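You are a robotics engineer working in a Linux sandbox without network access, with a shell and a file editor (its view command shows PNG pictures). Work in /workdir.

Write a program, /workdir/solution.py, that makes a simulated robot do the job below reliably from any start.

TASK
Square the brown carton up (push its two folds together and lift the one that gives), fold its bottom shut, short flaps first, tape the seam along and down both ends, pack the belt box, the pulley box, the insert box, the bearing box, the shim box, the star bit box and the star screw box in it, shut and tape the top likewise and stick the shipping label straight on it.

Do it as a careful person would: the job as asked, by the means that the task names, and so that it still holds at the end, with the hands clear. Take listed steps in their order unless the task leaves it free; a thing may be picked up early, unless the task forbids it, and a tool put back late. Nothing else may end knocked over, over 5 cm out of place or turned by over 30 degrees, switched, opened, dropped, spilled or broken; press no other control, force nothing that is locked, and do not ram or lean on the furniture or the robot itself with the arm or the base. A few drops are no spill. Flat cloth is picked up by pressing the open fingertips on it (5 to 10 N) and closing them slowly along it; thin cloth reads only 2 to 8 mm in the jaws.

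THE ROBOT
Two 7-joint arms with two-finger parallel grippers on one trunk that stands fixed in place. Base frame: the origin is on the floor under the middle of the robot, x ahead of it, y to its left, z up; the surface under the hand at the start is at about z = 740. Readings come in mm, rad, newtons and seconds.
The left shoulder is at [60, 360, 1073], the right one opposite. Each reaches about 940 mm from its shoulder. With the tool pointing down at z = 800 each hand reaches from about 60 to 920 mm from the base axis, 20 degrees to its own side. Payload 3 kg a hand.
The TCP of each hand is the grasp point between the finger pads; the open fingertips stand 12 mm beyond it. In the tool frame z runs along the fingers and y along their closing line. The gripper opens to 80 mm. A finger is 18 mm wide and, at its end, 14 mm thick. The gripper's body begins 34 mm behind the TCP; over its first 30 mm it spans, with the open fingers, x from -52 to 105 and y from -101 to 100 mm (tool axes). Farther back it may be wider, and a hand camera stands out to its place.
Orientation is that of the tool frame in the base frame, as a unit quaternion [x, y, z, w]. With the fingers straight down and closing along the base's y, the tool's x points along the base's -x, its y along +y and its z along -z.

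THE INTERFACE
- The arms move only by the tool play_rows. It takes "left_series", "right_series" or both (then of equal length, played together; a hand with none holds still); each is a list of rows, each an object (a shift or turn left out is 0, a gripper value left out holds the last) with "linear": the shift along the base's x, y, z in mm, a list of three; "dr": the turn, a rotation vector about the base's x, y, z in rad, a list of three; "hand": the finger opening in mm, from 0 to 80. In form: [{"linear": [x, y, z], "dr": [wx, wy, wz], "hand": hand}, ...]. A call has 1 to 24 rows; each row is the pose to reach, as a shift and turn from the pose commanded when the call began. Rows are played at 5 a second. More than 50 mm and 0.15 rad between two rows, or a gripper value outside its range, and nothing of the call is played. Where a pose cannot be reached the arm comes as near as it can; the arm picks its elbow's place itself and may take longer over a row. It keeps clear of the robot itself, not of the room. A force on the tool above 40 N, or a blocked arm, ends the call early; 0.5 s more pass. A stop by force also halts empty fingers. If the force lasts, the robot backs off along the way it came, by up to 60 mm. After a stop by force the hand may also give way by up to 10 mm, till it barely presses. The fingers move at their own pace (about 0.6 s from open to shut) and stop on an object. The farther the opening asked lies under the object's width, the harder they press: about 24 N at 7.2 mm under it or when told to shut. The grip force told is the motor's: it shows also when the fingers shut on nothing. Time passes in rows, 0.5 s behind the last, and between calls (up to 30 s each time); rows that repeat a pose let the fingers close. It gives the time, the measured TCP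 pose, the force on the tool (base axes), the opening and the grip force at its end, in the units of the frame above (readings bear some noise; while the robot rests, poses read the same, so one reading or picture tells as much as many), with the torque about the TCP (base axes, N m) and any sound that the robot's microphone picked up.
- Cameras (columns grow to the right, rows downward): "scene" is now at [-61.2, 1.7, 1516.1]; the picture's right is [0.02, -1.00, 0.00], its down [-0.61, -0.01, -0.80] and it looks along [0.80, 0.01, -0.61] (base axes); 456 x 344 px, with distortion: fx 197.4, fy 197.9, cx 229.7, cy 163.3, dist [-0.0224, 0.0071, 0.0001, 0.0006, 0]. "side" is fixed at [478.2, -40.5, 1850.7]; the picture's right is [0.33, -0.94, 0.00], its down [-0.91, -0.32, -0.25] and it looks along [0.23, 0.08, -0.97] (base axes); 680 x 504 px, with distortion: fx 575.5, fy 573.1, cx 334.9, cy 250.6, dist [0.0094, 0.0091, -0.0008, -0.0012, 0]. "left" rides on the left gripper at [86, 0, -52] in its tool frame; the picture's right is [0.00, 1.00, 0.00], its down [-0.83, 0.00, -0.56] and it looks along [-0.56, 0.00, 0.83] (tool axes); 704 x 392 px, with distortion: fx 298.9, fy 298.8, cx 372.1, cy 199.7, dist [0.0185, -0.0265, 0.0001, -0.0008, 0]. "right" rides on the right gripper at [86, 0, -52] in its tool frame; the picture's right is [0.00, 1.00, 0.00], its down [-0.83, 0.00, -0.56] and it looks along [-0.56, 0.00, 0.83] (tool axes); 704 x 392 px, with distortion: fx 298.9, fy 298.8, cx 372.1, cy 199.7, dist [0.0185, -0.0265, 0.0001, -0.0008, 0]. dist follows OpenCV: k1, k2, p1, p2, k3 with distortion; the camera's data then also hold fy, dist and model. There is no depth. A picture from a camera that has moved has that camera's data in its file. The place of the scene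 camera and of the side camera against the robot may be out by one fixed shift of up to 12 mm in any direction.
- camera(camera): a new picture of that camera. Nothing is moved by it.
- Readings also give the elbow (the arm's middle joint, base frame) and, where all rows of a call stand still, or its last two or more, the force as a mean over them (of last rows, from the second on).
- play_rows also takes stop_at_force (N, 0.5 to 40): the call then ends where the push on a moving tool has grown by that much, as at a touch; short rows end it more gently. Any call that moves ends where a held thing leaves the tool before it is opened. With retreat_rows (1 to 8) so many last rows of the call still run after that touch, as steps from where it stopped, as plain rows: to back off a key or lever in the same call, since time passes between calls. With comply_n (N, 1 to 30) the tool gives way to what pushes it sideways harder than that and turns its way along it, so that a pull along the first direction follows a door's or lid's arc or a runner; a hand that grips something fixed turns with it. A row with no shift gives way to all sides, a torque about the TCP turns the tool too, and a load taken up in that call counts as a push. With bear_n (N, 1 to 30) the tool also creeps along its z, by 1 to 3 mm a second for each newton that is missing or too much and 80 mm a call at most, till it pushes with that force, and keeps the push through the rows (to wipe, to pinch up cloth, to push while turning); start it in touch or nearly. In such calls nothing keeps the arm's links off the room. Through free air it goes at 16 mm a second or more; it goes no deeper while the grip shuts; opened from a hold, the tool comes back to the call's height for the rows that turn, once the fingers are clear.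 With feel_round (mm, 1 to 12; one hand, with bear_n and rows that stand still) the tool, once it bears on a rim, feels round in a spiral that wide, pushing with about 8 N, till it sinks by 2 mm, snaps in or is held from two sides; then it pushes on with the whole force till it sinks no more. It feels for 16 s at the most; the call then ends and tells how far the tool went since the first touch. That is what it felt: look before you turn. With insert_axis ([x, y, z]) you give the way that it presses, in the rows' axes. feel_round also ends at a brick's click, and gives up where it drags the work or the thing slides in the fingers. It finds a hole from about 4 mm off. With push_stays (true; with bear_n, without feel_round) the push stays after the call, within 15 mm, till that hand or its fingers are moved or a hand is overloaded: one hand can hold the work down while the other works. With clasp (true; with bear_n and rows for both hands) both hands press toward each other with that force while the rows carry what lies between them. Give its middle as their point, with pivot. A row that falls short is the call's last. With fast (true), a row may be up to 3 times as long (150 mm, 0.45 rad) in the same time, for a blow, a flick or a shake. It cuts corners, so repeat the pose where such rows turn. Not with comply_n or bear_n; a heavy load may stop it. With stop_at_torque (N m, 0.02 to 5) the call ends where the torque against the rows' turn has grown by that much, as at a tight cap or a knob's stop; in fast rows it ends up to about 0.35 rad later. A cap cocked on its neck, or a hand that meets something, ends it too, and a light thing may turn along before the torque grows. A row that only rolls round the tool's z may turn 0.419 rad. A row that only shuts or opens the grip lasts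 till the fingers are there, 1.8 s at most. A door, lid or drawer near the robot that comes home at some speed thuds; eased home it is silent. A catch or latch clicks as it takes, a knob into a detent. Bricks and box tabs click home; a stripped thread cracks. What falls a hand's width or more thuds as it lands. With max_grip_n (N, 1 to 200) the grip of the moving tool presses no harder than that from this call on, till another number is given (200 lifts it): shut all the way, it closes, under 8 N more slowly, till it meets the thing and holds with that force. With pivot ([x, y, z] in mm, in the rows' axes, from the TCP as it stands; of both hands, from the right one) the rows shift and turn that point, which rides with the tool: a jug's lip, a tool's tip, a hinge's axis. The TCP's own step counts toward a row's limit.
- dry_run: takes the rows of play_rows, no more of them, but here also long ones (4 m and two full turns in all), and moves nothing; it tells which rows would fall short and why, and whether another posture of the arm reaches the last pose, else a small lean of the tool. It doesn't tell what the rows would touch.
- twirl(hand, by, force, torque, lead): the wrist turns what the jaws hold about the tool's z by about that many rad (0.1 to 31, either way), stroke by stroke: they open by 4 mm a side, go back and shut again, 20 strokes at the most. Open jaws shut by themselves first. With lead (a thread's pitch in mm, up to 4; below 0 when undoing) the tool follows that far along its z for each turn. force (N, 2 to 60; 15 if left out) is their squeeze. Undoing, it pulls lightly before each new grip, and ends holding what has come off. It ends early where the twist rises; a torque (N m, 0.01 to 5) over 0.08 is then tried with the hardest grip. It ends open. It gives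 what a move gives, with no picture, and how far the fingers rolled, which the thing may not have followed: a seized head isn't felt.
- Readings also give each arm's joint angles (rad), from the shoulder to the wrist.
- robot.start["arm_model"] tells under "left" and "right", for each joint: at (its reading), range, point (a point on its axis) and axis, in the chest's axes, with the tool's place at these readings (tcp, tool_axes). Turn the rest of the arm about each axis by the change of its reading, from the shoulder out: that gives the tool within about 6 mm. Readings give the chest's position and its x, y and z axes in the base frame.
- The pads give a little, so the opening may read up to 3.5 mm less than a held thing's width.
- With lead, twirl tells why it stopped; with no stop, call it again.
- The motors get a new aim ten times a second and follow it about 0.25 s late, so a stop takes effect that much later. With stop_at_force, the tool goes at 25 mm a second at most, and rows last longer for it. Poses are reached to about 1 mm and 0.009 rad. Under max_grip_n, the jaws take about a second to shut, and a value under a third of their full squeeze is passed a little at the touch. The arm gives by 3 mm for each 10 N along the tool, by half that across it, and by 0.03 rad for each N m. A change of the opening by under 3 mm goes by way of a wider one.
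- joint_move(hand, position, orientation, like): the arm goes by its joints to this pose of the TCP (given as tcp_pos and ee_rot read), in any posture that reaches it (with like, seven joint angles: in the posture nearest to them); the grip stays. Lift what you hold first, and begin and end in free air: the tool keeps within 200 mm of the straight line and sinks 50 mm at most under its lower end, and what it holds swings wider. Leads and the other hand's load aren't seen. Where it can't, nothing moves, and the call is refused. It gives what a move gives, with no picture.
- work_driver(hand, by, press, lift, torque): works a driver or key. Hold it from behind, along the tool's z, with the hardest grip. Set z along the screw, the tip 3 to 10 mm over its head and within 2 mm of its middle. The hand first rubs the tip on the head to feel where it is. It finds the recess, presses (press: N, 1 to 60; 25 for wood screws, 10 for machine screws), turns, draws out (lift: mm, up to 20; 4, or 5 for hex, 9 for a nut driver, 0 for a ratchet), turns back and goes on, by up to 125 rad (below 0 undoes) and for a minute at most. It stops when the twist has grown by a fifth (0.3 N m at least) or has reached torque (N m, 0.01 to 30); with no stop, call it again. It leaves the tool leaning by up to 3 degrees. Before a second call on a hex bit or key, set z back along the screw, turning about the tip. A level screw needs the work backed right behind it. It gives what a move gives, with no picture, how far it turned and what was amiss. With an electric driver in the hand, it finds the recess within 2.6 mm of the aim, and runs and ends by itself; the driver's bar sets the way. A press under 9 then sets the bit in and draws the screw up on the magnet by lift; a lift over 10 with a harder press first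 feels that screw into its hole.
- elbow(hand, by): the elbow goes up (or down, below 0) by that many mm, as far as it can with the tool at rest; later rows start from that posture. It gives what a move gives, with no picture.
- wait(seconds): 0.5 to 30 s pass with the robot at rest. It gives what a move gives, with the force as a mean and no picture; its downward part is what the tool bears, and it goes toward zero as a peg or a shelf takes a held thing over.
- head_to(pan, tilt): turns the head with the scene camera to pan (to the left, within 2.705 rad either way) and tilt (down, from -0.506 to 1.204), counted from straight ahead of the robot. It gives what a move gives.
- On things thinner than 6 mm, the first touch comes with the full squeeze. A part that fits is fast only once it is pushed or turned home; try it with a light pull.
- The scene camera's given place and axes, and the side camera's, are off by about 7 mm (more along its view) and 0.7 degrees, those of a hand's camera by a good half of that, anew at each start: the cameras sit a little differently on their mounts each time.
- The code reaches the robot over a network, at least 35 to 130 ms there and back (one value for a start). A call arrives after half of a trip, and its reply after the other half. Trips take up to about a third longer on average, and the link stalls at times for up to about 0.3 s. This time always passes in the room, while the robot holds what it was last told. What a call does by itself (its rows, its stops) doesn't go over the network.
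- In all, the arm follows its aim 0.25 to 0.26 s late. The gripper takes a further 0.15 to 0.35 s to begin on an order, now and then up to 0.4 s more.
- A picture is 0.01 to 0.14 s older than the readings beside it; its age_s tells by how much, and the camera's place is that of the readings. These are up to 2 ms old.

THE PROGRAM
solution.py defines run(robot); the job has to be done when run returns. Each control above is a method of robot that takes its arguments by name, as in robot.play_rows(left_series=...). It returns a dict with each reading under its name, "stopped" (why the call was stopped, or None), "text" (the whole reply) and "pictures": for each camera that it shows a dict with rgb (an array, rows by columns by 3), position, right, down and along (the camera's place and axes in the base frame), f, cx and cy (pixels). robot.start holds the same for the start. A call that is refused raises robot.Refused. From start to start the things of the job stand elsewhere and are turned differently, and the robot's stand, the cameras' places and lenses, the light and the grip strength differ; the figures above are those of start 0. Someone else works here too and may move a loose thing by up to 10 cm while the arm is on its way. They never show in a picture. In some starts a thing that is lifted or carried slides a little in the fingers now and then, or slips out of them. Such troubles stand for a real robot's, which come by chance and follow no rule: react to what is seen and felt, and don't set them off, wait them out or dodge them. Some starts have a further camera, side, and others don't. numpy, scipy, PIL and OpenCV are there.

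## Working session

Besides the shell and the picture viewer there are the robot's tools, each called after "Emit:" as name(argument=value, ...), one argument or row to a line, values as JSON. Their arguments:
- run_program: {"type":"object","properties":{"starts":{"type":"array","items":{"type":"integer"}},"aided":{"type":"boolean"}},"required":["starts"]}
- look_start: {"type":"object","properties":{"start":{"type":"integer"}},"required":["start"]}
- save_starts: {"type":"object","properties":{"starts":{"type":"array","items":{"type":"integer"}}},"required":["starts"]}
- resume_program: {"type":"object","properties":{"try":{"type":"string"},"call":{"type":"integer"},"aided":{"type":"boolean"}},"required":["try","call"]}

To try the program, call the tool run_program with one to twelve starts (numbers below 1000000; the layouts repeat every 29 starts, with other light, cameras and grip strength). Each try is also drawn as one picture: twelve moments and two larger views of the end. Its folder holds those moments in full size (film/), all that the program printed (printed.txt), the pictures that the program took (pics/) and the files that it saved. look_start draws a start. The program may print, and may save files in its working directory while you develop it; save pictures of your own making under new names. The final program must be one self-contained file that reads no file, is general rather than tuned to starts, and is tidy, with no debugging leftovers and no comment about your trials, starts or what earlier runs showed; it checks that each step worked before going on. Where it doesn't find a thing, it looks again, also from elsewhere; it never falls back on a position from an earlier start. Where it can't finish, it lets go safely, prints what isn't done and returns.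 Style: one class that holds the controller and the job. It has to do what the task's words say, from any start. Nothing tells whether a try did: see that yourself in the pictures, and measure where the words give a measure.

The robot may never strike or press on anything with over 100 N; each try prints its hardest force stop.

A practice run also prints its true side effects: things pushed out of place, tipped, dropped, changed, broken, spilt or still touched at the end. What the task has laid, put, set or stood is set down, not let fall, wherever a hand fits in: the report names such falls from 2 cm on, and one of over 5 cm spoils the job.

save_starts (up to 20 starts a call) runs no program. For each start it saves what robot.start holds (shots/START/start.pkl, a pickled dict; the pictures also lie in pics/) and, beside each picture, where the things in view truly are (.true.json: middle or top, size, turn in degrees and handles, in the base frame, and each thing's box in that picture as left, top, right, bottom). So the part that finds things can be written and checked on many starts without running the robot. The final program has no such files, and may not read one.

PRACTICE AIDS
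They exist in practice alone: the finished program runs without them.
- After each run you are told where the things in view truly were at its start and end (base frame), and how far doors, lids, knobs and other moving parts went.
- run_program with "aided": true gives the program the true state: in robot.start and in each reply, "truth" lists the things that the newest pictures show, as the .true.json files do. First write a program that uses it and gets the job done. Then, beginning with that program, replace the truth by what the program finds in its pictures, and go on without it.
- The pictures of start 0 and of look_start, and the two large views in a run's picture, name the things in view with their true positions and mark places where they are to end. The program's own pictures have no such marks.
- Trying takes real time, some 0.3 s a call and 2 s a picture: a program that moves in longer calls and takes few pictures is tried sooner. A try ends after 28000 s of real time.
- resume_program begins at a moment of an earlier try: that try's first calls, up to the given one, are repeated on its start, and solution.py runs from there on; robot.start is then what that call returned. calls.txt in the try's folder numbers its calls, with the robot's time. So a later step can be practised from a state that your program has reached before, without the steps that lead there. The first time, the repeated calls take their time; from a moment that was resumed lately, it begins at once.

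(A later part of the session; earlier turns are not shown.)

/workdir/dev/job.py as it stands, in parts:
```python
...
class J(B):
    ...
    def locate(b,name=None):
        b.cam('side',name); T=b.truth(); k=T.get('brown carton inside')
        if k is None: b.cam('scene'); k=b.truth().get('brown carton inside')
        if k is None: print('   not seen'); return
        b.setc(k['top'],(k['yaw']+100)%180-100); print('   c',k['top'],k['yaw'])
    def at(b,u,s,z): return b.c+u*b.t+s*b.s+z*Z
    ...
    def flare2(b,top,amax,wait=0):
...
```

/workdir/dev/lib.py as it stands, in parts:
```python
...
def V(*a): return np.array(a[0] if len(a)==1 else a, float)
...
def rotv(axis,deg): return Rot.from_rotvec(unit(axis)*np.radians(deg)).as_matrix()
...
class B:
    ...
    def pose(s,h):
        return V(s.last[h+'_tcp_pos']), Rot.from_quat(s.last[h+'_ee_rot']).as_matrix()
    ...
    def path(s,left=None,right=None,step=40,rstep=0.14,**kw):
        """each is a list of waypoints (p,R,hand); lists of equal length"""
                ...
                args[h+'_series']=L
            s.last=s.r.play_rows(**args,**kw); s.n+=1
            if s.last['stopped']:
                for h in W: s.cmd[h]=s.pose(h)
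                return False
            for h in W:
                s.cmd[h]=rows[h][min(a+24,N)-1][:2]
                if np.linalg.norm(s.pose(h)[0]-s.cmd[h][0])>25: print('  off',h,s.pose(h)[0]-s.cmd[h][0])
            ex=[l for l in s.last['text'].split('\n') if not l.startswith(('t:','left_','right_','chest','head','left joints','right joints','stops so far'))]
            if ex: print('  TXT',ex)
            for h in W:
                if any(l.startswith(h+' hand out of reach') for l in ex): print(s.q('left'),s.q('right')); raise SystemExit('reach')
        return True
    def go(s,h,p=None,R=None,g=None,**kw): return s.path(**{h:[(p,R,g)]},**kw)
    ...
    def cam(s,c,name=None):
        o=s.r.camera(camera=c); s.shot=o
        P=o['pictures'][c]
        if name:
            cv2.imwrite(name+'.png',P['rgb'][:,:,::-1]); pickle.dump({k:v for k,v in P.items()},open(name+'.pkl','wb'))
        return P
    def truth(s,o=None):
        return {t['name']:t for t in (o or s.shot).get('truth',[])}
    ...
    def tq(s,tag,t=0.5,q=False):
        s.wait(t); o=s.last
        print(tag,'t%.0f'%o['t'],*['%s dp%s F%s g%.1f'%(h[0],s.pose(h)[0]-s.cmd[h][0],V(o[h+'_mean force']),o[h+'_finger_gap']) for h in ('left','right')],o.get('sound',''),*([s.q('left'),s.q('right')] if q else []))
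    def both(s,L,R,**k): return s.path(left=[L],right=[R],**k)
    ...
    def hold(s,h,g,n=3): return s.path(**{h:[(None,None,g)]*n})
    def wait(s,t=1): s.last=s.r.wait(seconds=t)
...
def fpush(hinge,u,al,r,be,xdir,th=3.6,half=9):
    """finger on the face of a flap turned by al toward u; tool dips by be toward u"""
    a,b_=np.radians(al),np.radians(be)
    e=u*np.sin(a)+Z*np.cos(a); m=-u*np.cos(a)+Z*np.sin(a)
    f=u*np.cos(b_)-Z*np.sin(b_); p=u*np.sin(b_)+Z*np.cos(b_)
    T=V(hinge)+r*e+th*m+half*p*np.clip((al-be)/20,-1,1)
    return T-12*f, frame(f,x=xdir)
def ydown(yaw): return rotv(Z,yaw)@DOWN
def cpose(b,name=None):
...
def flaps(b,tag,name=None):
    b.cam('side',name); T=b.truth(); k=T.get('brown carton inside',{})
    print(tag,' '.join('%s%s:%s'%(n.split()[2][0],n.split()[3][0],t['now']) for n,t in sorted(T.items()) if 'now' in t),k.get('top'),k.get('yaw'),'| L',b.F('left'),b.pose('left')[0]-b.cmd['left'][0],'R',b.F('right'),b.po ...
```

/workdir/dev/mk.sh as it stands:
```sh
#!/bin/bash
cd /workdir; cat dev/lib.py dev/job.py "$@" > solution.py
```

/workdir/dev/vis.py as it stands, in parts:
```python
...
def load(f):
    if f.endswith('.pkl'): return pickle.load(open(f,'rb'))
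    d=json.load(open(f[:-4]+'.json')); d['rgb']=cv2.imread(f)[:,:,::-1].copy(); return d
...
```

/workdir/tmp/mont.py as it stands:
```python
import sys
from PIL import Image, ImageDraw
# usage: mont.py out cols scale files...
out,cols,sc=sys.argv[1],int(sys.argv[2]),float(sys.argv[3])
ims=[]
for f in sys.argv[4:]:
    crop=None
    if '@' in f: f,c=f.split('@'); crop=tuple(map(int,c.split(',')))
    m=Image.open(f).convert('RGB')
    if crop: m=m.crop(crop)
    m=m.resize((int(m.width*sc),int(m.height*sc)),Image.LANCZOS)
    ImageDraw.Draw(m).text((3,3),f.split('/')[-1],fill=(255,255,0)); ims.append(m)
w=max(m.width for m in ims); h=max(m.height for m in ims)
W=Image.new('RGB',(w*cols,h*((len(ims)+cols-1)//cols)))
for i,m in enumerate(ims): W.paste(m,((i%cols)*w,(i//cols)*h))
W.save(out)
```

View /workdir/start0/pics/000_side.png

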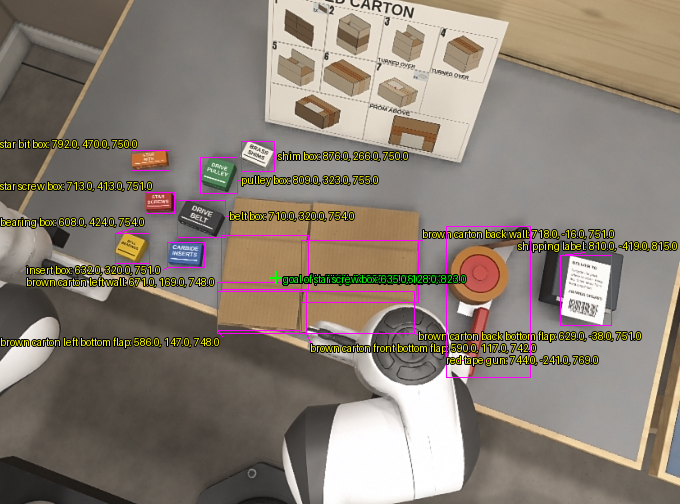

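View /workdir/start0/pics/000_scene.png

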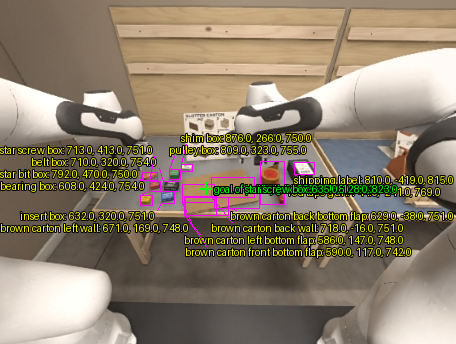

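```bash
cd /workdir; cat >> dev/job.py <<'EOF'
    def pack(b):
        PL=(('belt box',44,28,-32,30,0),('pulley box',54,30,44,30,0),('insert box',42,22,-36,25,4),('bearing box',44,28,42,25,6),('shim box',38,20,-37,20,3),('star bit box',28,20,38,20,3),('star screw box',34,22,-37,15,5))
        lev={1:744,-1:744}
        b.go('right',(560,-330,1080))
        for name,W,H,s0,tau,dep in PL:
            b.go('left',(520,420,1080),ydown(-90)); b.locate(); k=b.truth().get(name)
            if k is None: b.cam('left'); k=b.truth()[name]
            yaw=(k['yaw']+180)%180-180; sg=int(np.sign(s0)); off=abs(s0)-30
            if 'pulley' in name or 'bearing' in name: yaw=(yaw+135)%90-135
            R=ydown(yaw)@rotv(Y,tau); p=V(k['centre'])-off*ydown(yaw)[:,0]; p[2]=740+H-dep
            b.go('left',p+Z*120,R,W+20); b.cam('left','pk_'+name.split()[-2]); b.go('left',p+Z*30); b.go('left',p,step=10); b.hold('left',0); b.tq('grip'); b.go('left',p*V(1,1,0)+1000*Z)
            R2=ydown(b.yaw-90*sg)@rotv(Y,tau)
            b.go('left',b.at(0,150,1000),ydown(b.yaw-45*sg if sg>0 else 0)@rotv(Y,tau)); b.go('left',b.at(0,30*sg,980),R2); b.tq('over',q=True); b.cam('left','ov_'+name.split()[-2])
            z=lev[sg]+H-dep
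            b.go('left',b.at(0,30*sg,900)); ok=b.go('left',b.at(0,30*sg,z+15),stop_at_force=3); b.tq('in %s'%ok)
            b.go('left',b.at(0,30*sg,z-5),stop_at_force=2,step=3); b.tq('touch at %.1f'%(b.pose('left')[0][2]-z))
            b.hold('left',W+16); b.go('left',b.at(0,30*sg,980)); b.cam('left','af_'+name.split()[-2]); lev[sg]+=H
            k=b.truth().get(name)
            if k: d=V(k['centre'])-b.c; print('  ',name,d@b.t,d@b.s,d[2],k['yaw']-b.yaw,k['tilt'])
            b.go('left',b.at(0,150,1000),ydown(b.yaw-45*sg if sg>0 else 0)@rotv(Y,tau))
EOF
cat > dev/e25.py <<'EOF'
def run(robot):
    b=J(robot); b.both(((560,250,1080),ydown(-107)),((560,-250,1080),ydown(73))); b.locate()
    b.flare2(844,90,8); b.both(((560,300,1080),None),((560,-300,1080),None)); b.locate('s0')
    b.pack(); b.go('left',(520,420,1080),ydown(-90)); flaps(b,'packed','s1')
EOF
dev/mk.sh dev/e25.py
```

```text
(no output)
```

Emit:
resume_program(
  try="035_start5",
  call=222,
  aided=true,
)

```text
start 5: the program crashed; ended at 526 s after 105 calls; force stops 0; side effects: none; picture: runs/041_start5/film.png
truly, at the start (base frame, mm): brown carton middle [725.0, 130.0, 742.0], turned -90.0 degrees; belt box middle [710.0, 320.0, 754.0], turned -92.0 degrees; brown carton inside top [680.0, 130.0, 823.0], turned -90.0 degrees; pulley box middle [800.0, 310.0, 755.0], turned -86.0 degrees; insert box middle [625.0, 315.0, 751.0], turned -87.0 degrees; bearing box middle [640.0, 415.0, 754.0], turned -95.0 degrees; shim box middle [885.0, 340.0, 750.0], turned -88.0 degrees; star bit box middle [805.0, 415.0, 750.0], turned -94.0 degrees; star screw box middle [725.0, 420.0, 751.0], turned -84.0 degrees; shipping label middle [845.0, -380.0, 815.0], turned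 -90.0 degrees; brown carton back bottom flap middle [634.0, -30.0, 751.0], turned to 0.0 degrees (shut 90.0, open 0.0); brown carton back wall middle [725.0, -30.0, 751.0], turned to 178.0 degrees (shut 90.0, open 0.0); brown carton front bottom flap middle [634.0, 130.0, 742.0], turned to 0.0 degrees (shut 90.0, open 0.0); brown carton left bottom flap middle [638.0, 160.0, 748.0], turned to 0.0 degrees (shut 90.0, open 0.0); brown carton left wall middle [725.0, 160.0, 748.0], turned to 2.0 degrees (shut 90.0, open 0.0); red tape gun middle [744.0, -241.0, 769.0], turned 2.0 degrees
truly, at the end (base frame, mm): brown carton middle [636.0, -89.0, 792.0], turned 163.0 degrees; belt box middle [655.0, -43.0, 757.0], turned 73.0 degrees; brown carton inside top [660.0, -11.0, 748.0], turned 163.0 degrees; pulley box middle [676.0, 27.0, 760.0], turned -107.0 degrees; insert box middle [649.0, -44.0, 782.0], turned 73.0 degrees; bearing box middle [671.0, 29.0, 789.0], turned -107.0 degrees; shim box middle [885.0, 340.0, 750.0], turned -88.0 degrees; star bit box middle [805.0, 415.0, 750.0], turned -94.0 degrees; star screw box middle [725.0, 420.0, 751.0], turned -84.0 degrees; shipping label middle [845.0, -380.0, 815.0], turned -90.0 degrees; brown carton back top flap middle [693.0, 98.0, 868.0], turned to -52.0 degrees (shut 90.0, open 0.0); brown carton front top flap middle [627.0, -120.0, 869.0], turned to -51.2 degrees (shut 90.0, open 0.0); brown carton back wall middle [684.0, 67.0, 792.0], turned to 90.1 degrees (shut 90.0, open 0.0); red tape gun middle [748.0, -241.0, 769.0], turned 2.0 degrees; brown carton back bottom flap middle [672.0, 28.0, 742.0], turned to 90.0 degrees (shut 90.0, open 0.0); brown carton left top flap middle [767.0, -44.0, 880.0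], turned to -0.9 degrees (shut 90.0, open 0.0)
truly, parts that move: brown carton back bottom flap turns from 90 (shut) to 0 (open) degrees: 0 at the start, 0 to 90 on the way, 90 at the end; brown carton back wall turns from 90 (shut) to 0 (open) degrees: 178 at the start, 90.1 to 178 on the way, 90.1 at the end; brown carton front bottom flap turns from 90 (shut) to 0 (open) degrees: 0 at the start, 0 to 90 on the way, 90 at the end; brown carton left bottom flap turns from 90 (shut) to 0 (open) degrees: 0 at the start, 0 to 89.7 on the way, 89.7 at the end; brown carton left wall turns from 90 (shut) to 0 (open) degrees: 2 at the start, 2 to 89.9 on the way, 89.9 at the end; brown carton right top flap turns from 90 (shut) to 0 (open) degrees: 0.3 at the start, -1.1 to 0.7 on the way, 0.7 at the end; brown carton right wall turns from 90 (shut) to 0 (open) degrees: 89.9 at the start, 89.9 to 89.9 on the way, 89.9 at the end; brown carton right bottom flap turns from 90 (shut) to 0 (open) degrees: 89.7 at the start, 89.7 to 89.7 on the way, 89.7 at the end
 0.   0.4 -0.8] g41.5 r dp[-2.1 -0.4 -0.6] F[ 0.2 -0.1  0.1] g0.0  [0.52, 0.56, -0.02, 1.55, 0.53, 1.0, 1.49] [-1.69, 0.56, 1.91, 2.19, -0.56, 1.21, -0.79]
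  TXT ['hardest press of base, trunk or arm so far: 40 N']
  TXT ['hardest press of base, trunk or arm so far: 40 N']
in True t478 l dp[ 0.3  2.3 -0.6] F[-0.2 -0.1 -0.5] g41.5 r dp[-2.1 -0.4 -0.6] F[ 0.2 -0.  -0.3] g0.0 
touch at -3.4 t481 l dp[-0.1 -0.1  0. ] F[-0.1  0.1  0.1] g41.5 r dp[-2.1 -0.4 -0.6] F[ 0.   0.1 -0.2] g0.0 
  TXT ['hardest press of base, trunk or arm so far: 40 N']
  TXT ['hardest press of base, trunk or arm so far: 40 N']
   insert box -0.8710860597430776 -34.77414569873028 782.0 90.0 0
  TXT ['hardest press of base, trunk or arm so far: 40 N']
  TXT ['hardest press of base, trunk or arm so far: 40 N']
   c [660.0, -11.0, 748.0] 163.0
  TXT ['hardest press of base, trunk or arm so far: 40 N']
  TXT ['hardest press of base, trunk or arm so far: 40 N']
  TXT ['hardest press of base, trunk or arm so far: 40 N']
  TXT ['hardest press of base, trunk or arm so far: 40 N']
grip t497 l dp[-1.3  1.1 -0.8] F[ 0.2 -0.   0. ] g43.8 r dp[-2.3 -0.4 -0.6] F[-0.1  0.  -0. ] g0.0 
  TXT ['hardest press of base, trunk or arm so far: 40 N']
  TXT ['hardest press of base, trunk or arm so far: 40 N']
  TXT ['hardest press of base, trunk or arm so far: 40 N']
over t505 l dp[-1.4  1.5  0.8] F[-0.1  0.4 -0.9] g43.8 r dp[-2.3 -0.3 -0.6] F[-0.1  0.  -0.1] g0.0  [0.51, 0.64, 0.15, 1.38, -0.52, 1.32, -1.05] [-1.69, 0.56, 1.9, 2.19, -0.56, 1.21, -0.79]
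  TXT ['hardest press of base, trunk or arm so far: 40 N']
  TXT ['hardest press of base, trunk or arm so far: 40 N']
in True t512 l dp[-1.5  0.3 -0.5] F[ 0.   0.1 -0.9] g43.8 r dp[-2.3 -0.4 -0.6] F[0.3 0.1 0.2] g0.0 
touch at 1.6 t515 l dp[0.  0.1 0.1] F[-0.6 -0.5  0. ] g43.8 r dp[-2.4 -0.4 -0.6] F[ 0.2 -0.1 -0.2] g0.0 
  TXT ['hardest press of base, trunk or arm so far: 40 N']
  TXT ['hardest press of base, trunk or arm so far: 40 N']
   bearing box -1.1755158733160798 41.468278990471525 789.0 -90.0 4
  TXT ['hardest press of base, trunk or arm so far: 40 N']
  TXT ['hardest press of base, trunk or arm so far: 40 N']
   c [660.0, -11.0, 748.0] 163.0
  off left [-24.9   5.4  10.4]
  TXT ['left hand out of reach, approached as far as the arm can: row 11 (row 11: the arm is stretched; short by 28.0 mm and 0.017 rad)', 'hardest press of base, trunk or arm so far: 40 N']
[0.14, 1.33, -0.13, 0.4, -0.2, 1.46, -1.41] [-1.69, 0.56, 1.9, 2.19, -0.56, 1.22, -0.79]
reach
```

```bash
cd /workdir; grep -v "^truly" runs/041_start5/printed.txt | head -30 | cut -c1-260; grep -l "hardest press" runs/*/printed.txt; python3 - <<'EOF'
import json
for s in range(6):
    T=json.load(open(f'/workdir/shots/{s}/pics/000_scene.true.json'))
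    T=T['things'] if 'things' in T else T
    if s==0: print(type(T), list(T)[:3] if isinstance(T,dict) else T[0])
    L=T if isinstance(T,list) else [v for v in T.values() if isinstance(v,list)][0]
    print(s,[(t['name'].split()[-2],int(t['centre'][0]),int(t['centre'][1]),int(t['yaw'])) for t in L if t['name'].endswith('box')])
EOF
```

```text
   c [661.0, -10.0, 748.0] 163.0
out bb:90.0 bt:-89.5 bw:90.1 fb:90.0 ft:-88.0 lt:-0.0 [660.0, -10.0, 748.0] 163.0 | L [-1.9 -3.3  3.4] [-1.4 -2.6  1.8] R [0.4 2.8 2.9] [0.2 0.6 3.7] 
flared bt:-52.4 bw:90.1 ft:-51.6 lt:-0.0 lw:89.9 rt:0.2 rw:89.9 None None | L [ 1.5  0.7 -0.2] [ 0.  -1.1 -1.3] R [ 1.3 -0.9 -0.5] [1.3 0.6 1.3] 
   c [660.0, -10.0, 748.0] 163.0
   c [660.0, -10.0, 748.0] 163.0
grip t396 l dp[-1.5 -0.9  0.5] F[-0.2  0.1  0. ] g43.3 r dp[-2.  -0.4 -0.6] F[-0.2 -0.1  0.2] g0.0 
over t405 l dp[-2.  -1.   0.7] F[-0.2  0.5 -0.8] g43.3 r dp[-2.  -0.5 -0.6] F[-0.2 -0.2 -0.1] g0.0  [0.41, 0.55, 0.1, 1.58, 0.56, 0.98, 1.46] [-1.69, 0.56, 1.91, 2.19, -0.56, 1.21, -0.79]
in True t412 l dp[-2.3 -1.9 -3.8] F[-0.  -0.1 -0.8] g43.3 r dp[-1.9 -0.5 -0.6] F[-0.   0.1 -0. ] g0.0 
  TXT ['the left wrist leant on something, up to 27 N']
touch at 3.0 t415 l dp[ 3.  -1.5  8. ] F[-0.3 -0.3  1.1] g43.3 r dp[-2.6 -0.3 -0.2] F[ 0.  -0.2  0.1] g0.0 
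  TXT ['the left wrist leant on something, up to 35 N', 'hardest press of base, trunk or arm so far: 35 N']
  TXT ['the left wrist leant on something, up to 32 N', 'hardest press of base, trunk or arm so far: 35 N']
   belt box 4.574370771312399 -32.06361071443082 757.0 90.0 0
  TXT ['hardest press of base, trunk or arm so far: 35 N']
  TXT ['hardest press of base, trunk or arm so far: 35 N']
   c [659.0, -10.0, 748.0] 163.0
  TXT ['hardest press of base, trunk or arm so far: 35 N']
  TXT ['hardest press of base, trunk or arm so far: 35 N']
  TXT ['hardest press of base, trunk or arm so far: 35 N']
  TXT ['hardest press of base, trunk or arm so far: 35 N']
grip t433 l dp[-0.7 -0.4  0.7] F[0.2 0.  0.1] g53.6 r dp[-2.1 -0.4 -0.3] F[-0.1  0.2 -0. ] g0.0 
  TXT ['hardest press of base, trunk or arm so far: 35 N']
  TXT ['hardest press of base, trunk or arm so far: 35 N']
  TXT ['hardest press of base, trunk or arm so far: 35 N']
over t439 l dp[ 0.2 -0.5  1.7] F[ 0.2  0.2 -0.9] g53.6 r dp[-2.  -0.4 -0.3] F[ 0.  -0.2  0.2] g0.0  [0.51, 0.67, 0.18, 1.35, -0.6, 1.38, -1.02] [-1.69, 0.56, 1.91, 2.19, -0.56, 1.21, -0.79]
  TXT ['hardest press of base, trunk or arm so far: 35 N']
  TXT ['the left forearm leant on something, up to 23 N', 'hardest press of base, trunk or arm so far: 35 N']
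in True t446 l dp[ 2.2 -2.9  7.8] F[ 0.  -0.1 -0.7] g53.6 r dp[-2.6 -0.4 -0.2] F[-0.1 -0.1  0.1] g0.0 
touch at 22.9 t448 l dp[-0.1  0.   0. ] F[ 0.4  0.1 -0.7] g53.6 r dp[-2.3 -0.4 -0.3] F[-0.1 -0.1  0. ] g0.0 
  TXT ['the left forearm leant on something, up to 9 N', 'hardest press of base, trunk or arm so far: 40 N']
runs/041_start5/printed.txt
<class 'list'> {'name': 'brown carton', 'centre': [679.0, 139.0, 742.0], 'size': [220.0, 101.0, 4.0], 'yaw': -76.0, 'tilt': 0, 'foot_top_z': [740.0, 743.0]}
0 [('belt', 710, 320, -92), ('pulley', 809, 323, -88), ('insert', 632, 320, -75), ('bearing', 608, 424, -93), ('shim', 876, 266, -94), ('bit', 792, 470, -62), ('screw', 713, 413, -67)]
1 [('belt', 726, 313, -77), ('pulley', 816, 326, -87), ('insert', 619, 280, -105), ('bearing', 601, 445, -100), ('shim', 912, 330, -75), ('bit', 831, 425, -91), ('screw', 720, 464, -80)]
2 [('belt', 698, 315, -72), ('pulley', 810, 304, -91), ('insert', 621, 295, -93), ('bearing', 638, 415, -118), ('shim', 900, 284, -105), ('bit', 835, 425, -76), ('screw', 724, 465, -68)]
3 [('belt', 735, 332, -92), ('pulley', 810, 327, -100), ('insert', 637, 314, -99), ('bearing', 648, 459, -97), ('shim', 885, 427, -105), ('bit', 804, 414, -122), ('screw', 737, 419, -96)]
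4 [('belt', 681, 300, -77), ('pulley', 803, 265, -97), ('insert', 587, 284, -77), ('bearing', 647, 447, -102), ('shim', 878, 337, -116), ('bit', 851, 443, -126), ('screw', 714, 464, -103)]
5 [('belt', 710, 320, -92), ('pulley', 800, 310, -86), ('insert', 625, 315, -87), ('bearing', 640, 415, -95), ('shim', 885, 340, -88), ('bit', 805, 415, -94), ('screw', 725, 420, -84)]
```

```bash
cd /workdir; R=runs/041_start5; ls $R | head -30; python3 tmp/mont.py tmp/m.png 3 0.75 $R/pk_belt.png $R/ov_belt.png $R/af_belt.png $R/ov_pulley.png $R/af_pulley.png $R/af_bearing.png
```

```text
af_bearing.pkl
af_bearing.png
af_belt.pkl
af_belt.png
af_insert.pkl
af_insert.png
af_pulley.pkl
af_pulley.png
calls.txt
film
film.png
ov_bearing.pkl
ov_bearing.png
ov_belt.pkl
ov_belt.png
ov_insert.pkl
ov_insert.png
ov_pulley.pkl
ov_pulley.png
pics
pk_bearing.pkl
pk_bearing.png
pk_belt.pkl
pk_belt.png
pk_insert.pkl
pk_insert.png
pk_pulley.pkl
pk_pulley.png
printed.txt
s0.pkl
```

View /workdir/tmp/m.png

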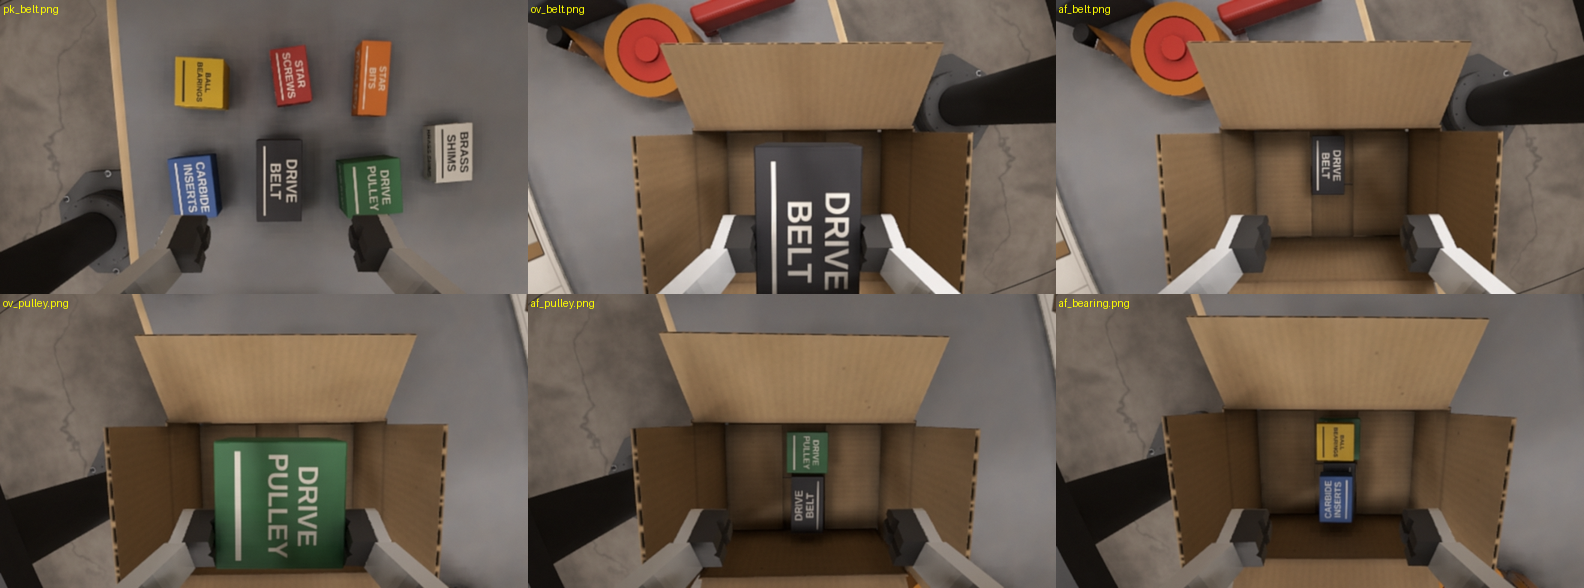

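```bash
cd /workdir; python3 - <<'EOF'
import re
s=open('dev/lib.py').read()
s=s.replace("'stops so far'))]","'stops so far','hardest press'))]")
s=s.replace("""    T=V(hinge)+r*e+th*m+half*p*np.clip((al-be)/20,-1,1)
""","""    T=V(hinge)+r*e+th*m+half*p*np.clip((al-be)/20,-1,1)
    if th and be>90+al: T=V(hinge)+80*e+th*m-half*p+(80-r)*f
""")
open('dev/lib.py','w').write(s)
s=open('dev/job.py').read()
i=s.index("    def pack(b):")
s=s[:i]+'''    def flare3(b,top,amax,wait=0):
        c,t,s=b.c,b.t,b.s
        def P(al,r=62):
            be=np.interp(al,(-8,40),(96,90))
            return fpush(c-110*t+(top-3.5)*Z,-t,al,r,be,-t,th=0),fpush(c+110*t+(top-3.5)*Z,t,al,r,be,t,th=0)
        L,R=P(-12)
        b.both((b.at(-110,120,top+140),ydown(b.yaw-45),0),(b.at(90,-120,top+140),ydown(b.yaw+135),0))
        b.both((L[0]+Z*50,L[1]),(R[0]+Z*50,R[1]))
        b.both(L,R,stop_at_force=4)
        W=[P(al) for al in np.linspace(0,amax,8)]
        b.path(left=[w[0] for w in W],right=[w[1] for w in W],step=8); flaps(b,'out')
        if wait: b.wait(wait)
        W=[P(al) for al in (amax-20,amax-40,amax-55)]
        b.path(left=[w[0] for w in W],right=[w[1] for w in W],step=15)
        L,R=W[-1]; b.both((L[0]+Z*80,L[1]),(R[0]+Z*80,R[1])); 
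        b.both((b.at(-110,120,top+160),ydown(b.yaw-45)),(b.at(90,-120,top+160),ydown(b.yaw+135))); flaps(b,'flared')
    def pack(b):
        PL=(('belt box',80,44,28,-32,30,0),('pulley box',54,54,30,44,30,0),('insert box',62,42,22,-36,25,4),('bearing box',44,44,28,42,25,6),('shim box',58,38,20,-37,25,3),('star bit box',70,28,20,38,25,3),('star screw box',52,34,22,-37,25,5))
        lev={1:744,-1:744}
        b.go('right',(560,-330,1080))
        for name,L,W,H,s0,tau,dep in PL:
            b.go('left',(520,420,1080),ydown(-90)); b.locate(); k=b.truth().get(name)
            if k is None: b.cam('left'); k=b.truth()[name]
            sg=int(np.sign(s0)); off=abs(s0)-30; C=[]
            for n in range(-4,5):
                yaw=k['yaw']+90*n; w=L if n%2 else W
                if not -215<yaw<30 or w>72: continue
                for ta,lean in ((tau,0),(tau,8),(tau,-8),(tau+8,0)):
                    R=ydown(yaw)@rotv(X,lean)@rotv(Y,ta); p=V(k['centre'])-off*ydown(yaw)[:,0]; p[2]=740+H-dep
                    if np.linalg.norm(p-207*R[:,2]-V(60,360,1073))<785: C.append((w+abs(lean)+ta+abs(yaw+90)/20,p,R,ta,w,yaw,lean))
            _,p,R,tau,w,yaw,lean=min(C,key=lambda a:a[0]); print(name,yaw,tau,lean,w)
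            b.go('left',p+Z*120,R,min(80,w+20)); b.go('left',p+Z*30); b.go('left',p,step=10); b.hold('left',0); b.tq('grip'); b.go('left',p+V(-20,0,200))
            R2=ydown(b.yaw-90*sg)@rotv(Y,tau); mid=(b.at(0,150,1000),ydown(-90 if sg>0 else -30)@rotv(Y,tau))
            b.go('left',*mid); b.go('left',b.at(0,30*sg,980),R2)
            z=lev[sg]+H-dep
            b.go('left',b.at(0,30*sg,900)); ok=b.go('left',b.at(0,30*sg,z+15),stop_at_force=3); b.tq('in %s'%ok)
            b.go('left',b.at(0,30*sg,z-5),stop_at_force=2,step=3); b.tq('touch at %.1f'%(b.pose('left')[0][2]-z))
            b.hold('left',min(80,w+16)); b.go('left',b.at(0,30*sg,980)); b.cam('left','af_'+name.split()[-2]); lev[sg]+=H
            k=b.truth().get(name)
            if k: d=V(k['centre'])-b.c; print('  ',name,V(d@b.t,d@b.s,d[2]),k['yaw']-b.yaw,k['tilt'])
            b.go('left',*mid)
'''
open('dev/job.py','w').write(s)
EOF
cat > dev/e25.py <<'EOF'
def run(robot):
    b=J(robot); b.both(((560,250,1080),ydown(-107)),((560,-250,1080),ydown(73))); b.locate()
    b.flare3(844,100,10); b.both(((600,250,1080),ydown(-107)),((600,-250,1080),ydown(73))); b.locate()
    b.flare2(844,90,8); b.both(((560,300,1080),None),((560,-300,1080),None)); b.locate('s0')
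    b.pack(); b.go('left',(520,420,1080),ydown(-90)); flaps(b,'packed','s1')
EOF
dev/mk.sh dev/e25.py
```

```text
(no output)
```

Emit:
resume_program(
  try="035_start5",
  call=222,
  aided=true,
)

```text
start 5: the program crashed; ended at 371 s after 6 calls; force stops 0; side effects: pk carton left top is still touched; pk carton right top is still touched; picture: runs/042_start5/film.png
truly, at the start (base frame, mm): brown carton middle [725.0, 130.0, 742.0], turned -90.0 degrees; belt box middle [710.0, 320.0, 754.0], turned -92.0 degrees; brown carton inside top [680.0, 130.0, 823.0], turned -90.0 degrees; pulley box middle [800.0, 310.0, 755.0], turned -86.0 degrees; insert box middle [625.0, 315.0, 751.0], turned -87.0 degrees; bearing box middle [640.0, 415.0, 754.0], turned -95.0 degrees; shim box middle [885.0, 340.0, 750.0], turned -88.0 degrees; star bit box middle [805.0, 415.0, 750.0], turned -94.0 degrees; star screw box middle [725.0, 420.0, 751.0], turned -84.0 degrees; shipping label middle [845.0, -380.0, 815.0], turned -90.0 degrees; brown carton back bottom flap middle [634.0, -30.0, 751.0], turned to 0.0 degrees (shut 90.0, open 0.0); brown carton back wall middle [725.0, -30.0, 751.0], turned to 178.0 degrees (shut 90.0, open 0.0); brown carton front bottom flap middle [634.0, 130.0, 742.0], turned to 0.0 degrees (shut 90.0, open 0.0); brown carton left bottom flap middle [638.0, 160.0, 748.0], turned to 0.0 degrees (shut 90.0, open 0.0); brown carton left wall middle [725.0, 160.0, 748.0], turned to 2.0 degrees (shut 90.0, open 0.0); red tape gun middle [744.0, -241.0, 769.0], turned 2.0 degrees
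truly, at the end (base frame, mm): brown carton middle [636.0, -89.0, 792.0], turned 163.0 degrees; belt box middle [710.0, 320.0, 754.0], turned -92.0 degrees; brown carton inside top [660.0, -11.0, 748.0], turned 163.0 degrees; pulley box middle [800.0, 310.0, 755.0], turned -86.0 degrees; insert box middle [625.0, 315.0, 751.0], turned -87.0 degrees; bearing box middle [640.0, 415.0, 754.0], turned -95.0 degrees; shim box middle [885.0, 340.0, 750.0], turned -88.0 degrees; star bit box middle [805.0, 415.0, 750.0], turned -94.0 degrees; star screw box middle [725.0, 420.0, 751.0], turned -84.0 degrees; shipping label middle [845.0, -380.0, 815.0], turned -90.0 degrees; brown carton right top flap middle [518.0, 32.0, 858.0], turned to -62.4 degrees (shut 90.0, open 0.0); brown carton left top flap middle [799.0, -52.0, 862.0], turned to -55.9 degrees (shut 90.0, open 0.0); brown carton right wall middle [553.0, 22.0, 792.0], turned to 89.9 degrees (shut 90.0, open 0.0); brown carton left wall middle [767.0, -43.0, 792.0], turned to 89.9 degrees (shut 90.0, open 0.0); brown carton right bottom flap middle [592.0, 10.0, 745.0], turned to 89.7 degrees (shut 90.0, open 0.0); brown carton left bottom flap middle [728.0, -31.0, 745.0], turned to 89.7 degrees (shut 90.0, open 0.0)
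truly, parts that move: brown carton back bottom flap turns from 90 (shut) to 0 (open) degrees: 0 at the start, 0 to 0 on the way, 0 at the end; brown carton back wall turns from 90 (shut) to 0 (open) degrees: 178 at the start, 90.1 to 178 on the way, 90.1 at the end; brown carton front bottom flap turns from 90 (shut) to 0 (open) degrees: 0 at the start, 0 to 0 on the way, 0 at the end; brown carton left bottom flap turns from 90 (shut) to 0 (open) degrees: 0 at the start, 0 to 89.7 on the way, 89.7 at the end; brown carton left wall turns from 90 (shut) to 0 (open) degrees: 2 at the start, 2 to 89.9 on the way, 89.9 at the end; brown carton right top flap turns from 90 (shut) to 0 (open) degrees: 0.3 at the start, -62.4 to 0.3 on the way, -62.4 at the end; brown carton right wall turns from 90 (shut) to 0 (open) degrees: 89.9 at the start, 89.9 to 89.9 on the way, 89.9 at the end; brown carton right bottom flap turns from 90 (shut) to 0 (open) degrees: 89.7 at the start, 89.7 to 89.7 on the way, 89.7 at the end
   c [661.0, -10.0, 748.0] 163.0
  off left [16.4 -6.9 39.8]
  off right [-22.9   6.   45.3]
  TXT ['right hand out of reach, approached as far as the arm can: row 11 (row 11: the arm is stretched; short by 8.0 mm and 0.0 rad)']
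[0.38, 0.31, 0.24, 2.2, -0.13, 0.63, 0.42] [0.18, 1.39, 0.91, 0.44, -0.9, 1.48, -2.33]
reach
```

```bash
cd /workdir; python3 - <<'EOF'
s=open('dev/job.py').read()
i=s.index("    def flare3("); j=s.index("    def pack(b):")
s=s[:i]+'''    def flare3(b,top,amax,wait=0):
        c,t,s=b.c,b.t,b.s
        def P(al,ar,r=62):
            return fpush(c-110*t+(top-3.5)*Z,-t,al,r,np.interp(al,(-8,40),(96,90)),-t,th=0),fpush(c+110*t+(top-3.5)*Z,t,ar,r,np.interp(ar,(-12,40),(92,76)),t,th=0)
        L,R=P(-12,-12)
        b.both((b.at(-110,120,top+140),ydown(b.yaw-45),0),(b.at(90,-120,top+140),ydown(b.yaw+135),0))
        b.both((L[0]+Z*50,L[1]),(R[0]+Z*50,R[1]))
        b.both(L,R,stop_at_force=4)
        W=[P(*a) for a in ((0,0),(15,14),(30,24),(45,30),(60,34),(75,37),(90,39),(amax,40))]
        b.path(left=[w[0] for w in W],right=[w[1] for w in W],step=8); flaps(b,'out')
        if wait: b.wait(wait)
        W=[P(*a) for a in ((80,25),(60,10),(45,0))]
        b.path(left=[w[0] for w in W],right=[w[1] for w in W],step=15)
        L,R=W[-1]; b.both((L[0]+Z*80,L[1]),(R[0]+Z*80,R[1])); 
        b.both((b.at(-110,120,top+160),ydown(b.yaw-45)),(b.at(90,-120,top+160),ydown(b.yaw+135))); flaps(b,'flared')
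    def shorts2(b,top):
        c,t,s=b.c,b.t,b.s
        def P(al,ar,r=58):
            return fpush(c-110*t+(top-3.5)*Z,t,al,r,np.interp(al,(-75,-20,20,100),(62,72,82,70)),-t),fpush(c+110*t+(top-3.5)*Z,-t,ar,r,np.interp(ar,(-30,0,100),(104,96,70)),t)
        L,R=P(-75,-28)
        b.both((b.at(-110,120,top+160),ydown(b.yaw-45),0),(b.at(90,-120,top+160),ydown(b.yaw+135),0))
        b.both((L[0]-L[1][:,2]*100,L[1]),(R[0]+Z*60,R[1])); b.both(L,R); b.tq('pre',q=True)
        for a in ((-60,-16),(-45,-4),(-30,6),(-15,15),(0,22),(15,30),(30,40),(45,50),(60,62),(75,75),(90,90),(100,100)):
            b.both(*P(*a),step=8)
            if a[0] in(-30,0,30,100): flaps(b,'short')
        b.wait(10)
        W=[P(al,al) for al in (80,60,40,30)]
        b.path(left=[w[0] for w in W],right=[w[1] for w in W],step=15)
        L,R=P(30,30); b.both((L[0]+Z*70,L[1]),(R[0]+Z*70,R[1])); flaps(b,'rel')
    def longs2(b,top):
        c,t,s=b.c,b.t,b.s; p=c-50*s
        b.both((b.at(0,260,top+150),ydown(b.yaw-90)),(p+(top+130)*Z,ydown(b.yaw+90),80))
        b.go('right',p+(top+70)*Z); b.go('right',p+(top+6)*Z,step=8); flaps(b,'pressed')
        def lng(sg,al,r=42,be=58): return fpush(c+sg*80*s+top*Z,-sg*s,al,r,be,sg*s)
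        L=lng(1,-72,58,66); b.go('left',L[0]-L[1][:,2]*100,L[1]); b.go('left',*L)
        A=((-55,58,66),(-40,58,66),(-20,58,68),(0,58,72),(20,54,70),(40,50,64),(60,46,60),(75,43,58),(88,42,58))
        b.path(left=[lng(1,*a) for a in A],step=8); flaps(b,'long1')
        b.go('left',*lng(1,75,42))
        b.go('right',p+(top+120)*Z)
        R=lng(-1,-72,58,66); b.go('right',R[0]-R[1][:,2]*110,R[1],0); b.go('right',*R)
        b.path(right=[lng(-1,*a) for a in A[:-1]],step=8)
        b.both(lng(1,95,40),lng(-1,95,40),step=8); flaps(b,'both'); b.wait(10)
        for al in (70,45,25): b.both(lng(1,al,42,65),lng(-1,al,42,65))
        b.both(*[(b.cmd[h][0]+V(-20,sg*60,100),None) for h,sg in (('left',1),('right',-1))]); flaps(b,'rel')
'''+s[j:]
open('dev/job.py','w').write(s)
EOF
dev/mk.sh dev/e25.py
```

```text
(no output)
```

Emit:
resume_program(
  try="035_start5",
  call=222,
  aided=true,
)

```text
start 5: the program crashed; ended at 429 s after 35 calls; force stops 0; side effects: pk belt is still touched; picture: runs/043_start5/film.png
truly, at the start (base frame, mm): brown carton middle [725.0, 130.0, 742.0], turned -90.0 degrees; belt box middle [710.0, 320.0, 754.0], turned -92.0 degrees; brown carton inside top [680.0, 130.0, 823.0], turned -90.0 degrees; pulley box middle [800.0, 310.0, 755.0], turned -86.0 degrees; insert box middle [625.0, 315.0, 751.0], turned -87.0 degrees; bearing box middle [640.0, 415.0, 754.0], turned -95.0 degrees; shim box middle [885.0, 340.0, 750.0], turned -88.0 degrees; star bit box middle [805.0, 415.0, 750.0], turned -94.0 degrees; star screw box middle [725.0, 420.0, 751.0], turned -84.0 degrees; shipping label middle [845.0, -380.0, 815.0], turned -90.0 degrees; brown carton back bottom flap middle [634.0, -30.0,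 751.0], turned to 0.0 degrees (shut 90.0, open 0.0); brown carton back wall middle [725.0, -30.0, 751.0], turned to 178.0 degrees (shut 90.0, open 0.0); brown carton front bottom flap middle [634.0, 130.0, 742.0], turned to 0.0 degrees (shut 90.0, open 0.0); brown carton left bottom flap middle [638.0, 160.0, 748.0], turned to 0.0 degrees (shut 90.0, open 0.0); brown carton left wall middle [725.0, 160.0, 748.0], turned to 2.0 degrees (shut 90.0, open 0.0); red tape gun middle [744.0, -241.0, 769.0], turned 2.0 degrees
truly, at the end (base frame, mm): brown carton middle [645.0, -93.0, 792.0], turned 164.0 degrees; belt box middle [702.0, 143.0, 983.0], turned -34.0 degrees; brown carton inside top [668.0, -15.0, 748.0], turned 164.0 degrees; pulley box middle [800.0, 310.0, 755.0], turned -86.0 degrees; insert box middle [625.0, 315.0, 751.0], turned -87.0 degrees; bearing box middle [640.0, 415.0, 754.0], turned -95.0 degrees; shim box middle [885.0, 340.0, 750.0], turned -88.0 degrees; star bit box middle [805.0, 415.0, 750.0], turned -94.0 degrees; star screw box middle [725.0, 420.0, 751.0], turned -84.0 degrees; shipping label middle [845.0, -380.0, 815.0], turned -90.0 degrees; brown carton back top flap middle [700.0, 94.0, 868.0], turned to -51.5 degrees (shut 90.0, open 0.0); brown carton back wall middle [691.0, 64.0, 792.0], turned to 90.1 degrees (shut 90.0, open 0.0); brown carton left top flap middle [788.0, -50.0, 878.0], turned to -18.8 degrees (shut 90.0, open 0.0); brown carton right top flap middle [527.0, 26.0, 860.0], turned to -59.4 degrees (shut 90.0, open 0.0); brown carton right wall middle [561.0, 17.0, 792.0], turned to 89.9 degrees (shut 90.0, open 0.0); brown carton back bottom flap middle [680.0, 25.0, 742.0], turned to 90.0 degrees (shut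 90.0, open 0.0)
truly, parts that move: brown carton back bottom flap turns from 90 (shut) to 0 (open) degrees: 0 at the start, 0 to 90 on the way, 90 at the end; brown carton back wall turns from 90 (shut) to 0 (open) degrees: 178 at the start, 90.1 to 178 on the way, 90.1 at the end; brown carton front bottom flap turns from 90 (shut) to 0 (open) degrees: 0 at the start, 0 to 90 on the way, 90 at the end; brown carton left bottom flap turns from 90 (shut) to 0 (open) degrees: 0 at the start, 0 to 89.7 on the way, 89.7 at the end; brown carton left wall turns from 90 (shut) to 0 (open) degrees: 2 at the start, 2 to 89.9 on the way, 89.9 at the end; brown carton right top flap turns from 90 (shut) to 0 (open) degrees: 0.3 at the start, -100.6 to 0.3 on the way, -59.4 at the end; brown carton right wall turns from 90 (shut) to 0 (open) degrees: 89.9 at the start, 89.9 to 89.9 on the way, 89.9 at the end; brown carton right bottom flap turns from 90 (shut) to 0 (open) degrees: 89.7 at the start, 89.7 to 89.7 on the way, 89.7 at the end
   c [661.0, -10.0, 748.0] 163.0
out bt:1.3 ft:0.5 lt:-36.4 lw:89.9 rb:89.7 rt:-100.3 rw:89.9 None None | L [ 2.2 -0.5  3.2] [-0.7 -1.2  1.3] R [-2.3  1.6  1.3] [-1.   0.6  2.9] 
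flared bt:1.3 bw:90.1 ft:0.5 lt:-18.8 lw:89.9 rt:-59.6 rw:89.9 None None | L [0.9 0.1 0.1] [-2.5  0.9 -2.4] R [ 0.5 -0.1  0.4] [-2.5  1.3  0.2] 
   c [670.0, -14.0, 748.0] 163.0
out bb:90.0 bt:-88.0 bw:90.1 fb:90.0 ft:-87.9 lt:-18.8 [669.0, -14.0, 748.0] 164.0 | L [-1.7 -2.6  4.1] [-1.3 -2.4  3.3] R [1.7 3.  3.4] [-1.2  0.6  3.7] 
flared bt:-51.5 bw:90.1 ft:-51.4 lt:-18.8 lw:89.9 rt:-59.4 rw:89.9 None None | L [-0.4  0.2 -0.1] [-1.8 -1.5  2.1] R [-0.2 -0.7 -0.1] [-2.7  0.5 -0.4] 
   c [668.0, -15.0, 748.0] 164.0
   c [668.0, -15.0, 748.0] 164.0
belt box -92.0 30 0 44
grip t425 l dp[-0.4 -1.4 -0.2] F[-0.2 -0.3  0.2] g43.4 r dp[-0.3  1.2  1. ] F[0.1 0.1 0.1] g0.0 
  TXT ['left hand out of reach, approached as far as the arm can: row 8 (row 8: the arm is stretched; short by 14.0 mm and 0.07 rad)']
[0.36, 1.11, 0.02, 0.48, -0.14, 2.07, -0.25] [-1.69, 0.54, 1.9, 2.18, -0.54, 1.21, -0.8]
reach
```

```bash
cd /workdir; sed -i 's/mid=(b.at(0,150,1000)/mid=(V(630,150,990)/' dev/job.py; dev/mk.sh dev/e25.py; cat >> solution.py <<'EOF'
EOF
sed -n 218,262p runs/043_start5/calls.txt | tr '\n' ';'
```

```text
218 347.1 s camera;219 351.4 s play_rows;220 357.0 s play_rows;221 357.0 s camera;222 357.1 s camera;223 360.8 s play_rows;224 360.8 s camera;225 362.8 s play_rows;226 365.3 s play_rows;227 367.8 s play_rows;228 372.4 s play_rows;229 372.4 s camera;230 383.0 s wait;231 384.8 s play_rows;232 385.7 s play_rows;233 387.5 s play_rows;234 387.5 s camera;235 389.3 s play_rows;236 389.4 s camera;237 391.3 s play_rows;238 393.0 s play_rows;239 395.1 s play_rows;240 399.7 s play_rows;241 399.8 s camera;242 408.3 s wait;243 410.1 s play_rows;244 411.1 s play_rows;245 411.1 s camera;246 413.8 s play_rows;247 413.9 s camera;248 415.4 s play_rows;249 416.8 s play_rows;250 416.8 s camera;251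 419.0 s play_rows;252 420.3 s play_rows;253 422.2 s play_rows;254 423.9 s play_rows;255 425.0 s wait;256 426.9 s play_rows;257 429.2 s play_rows;
```

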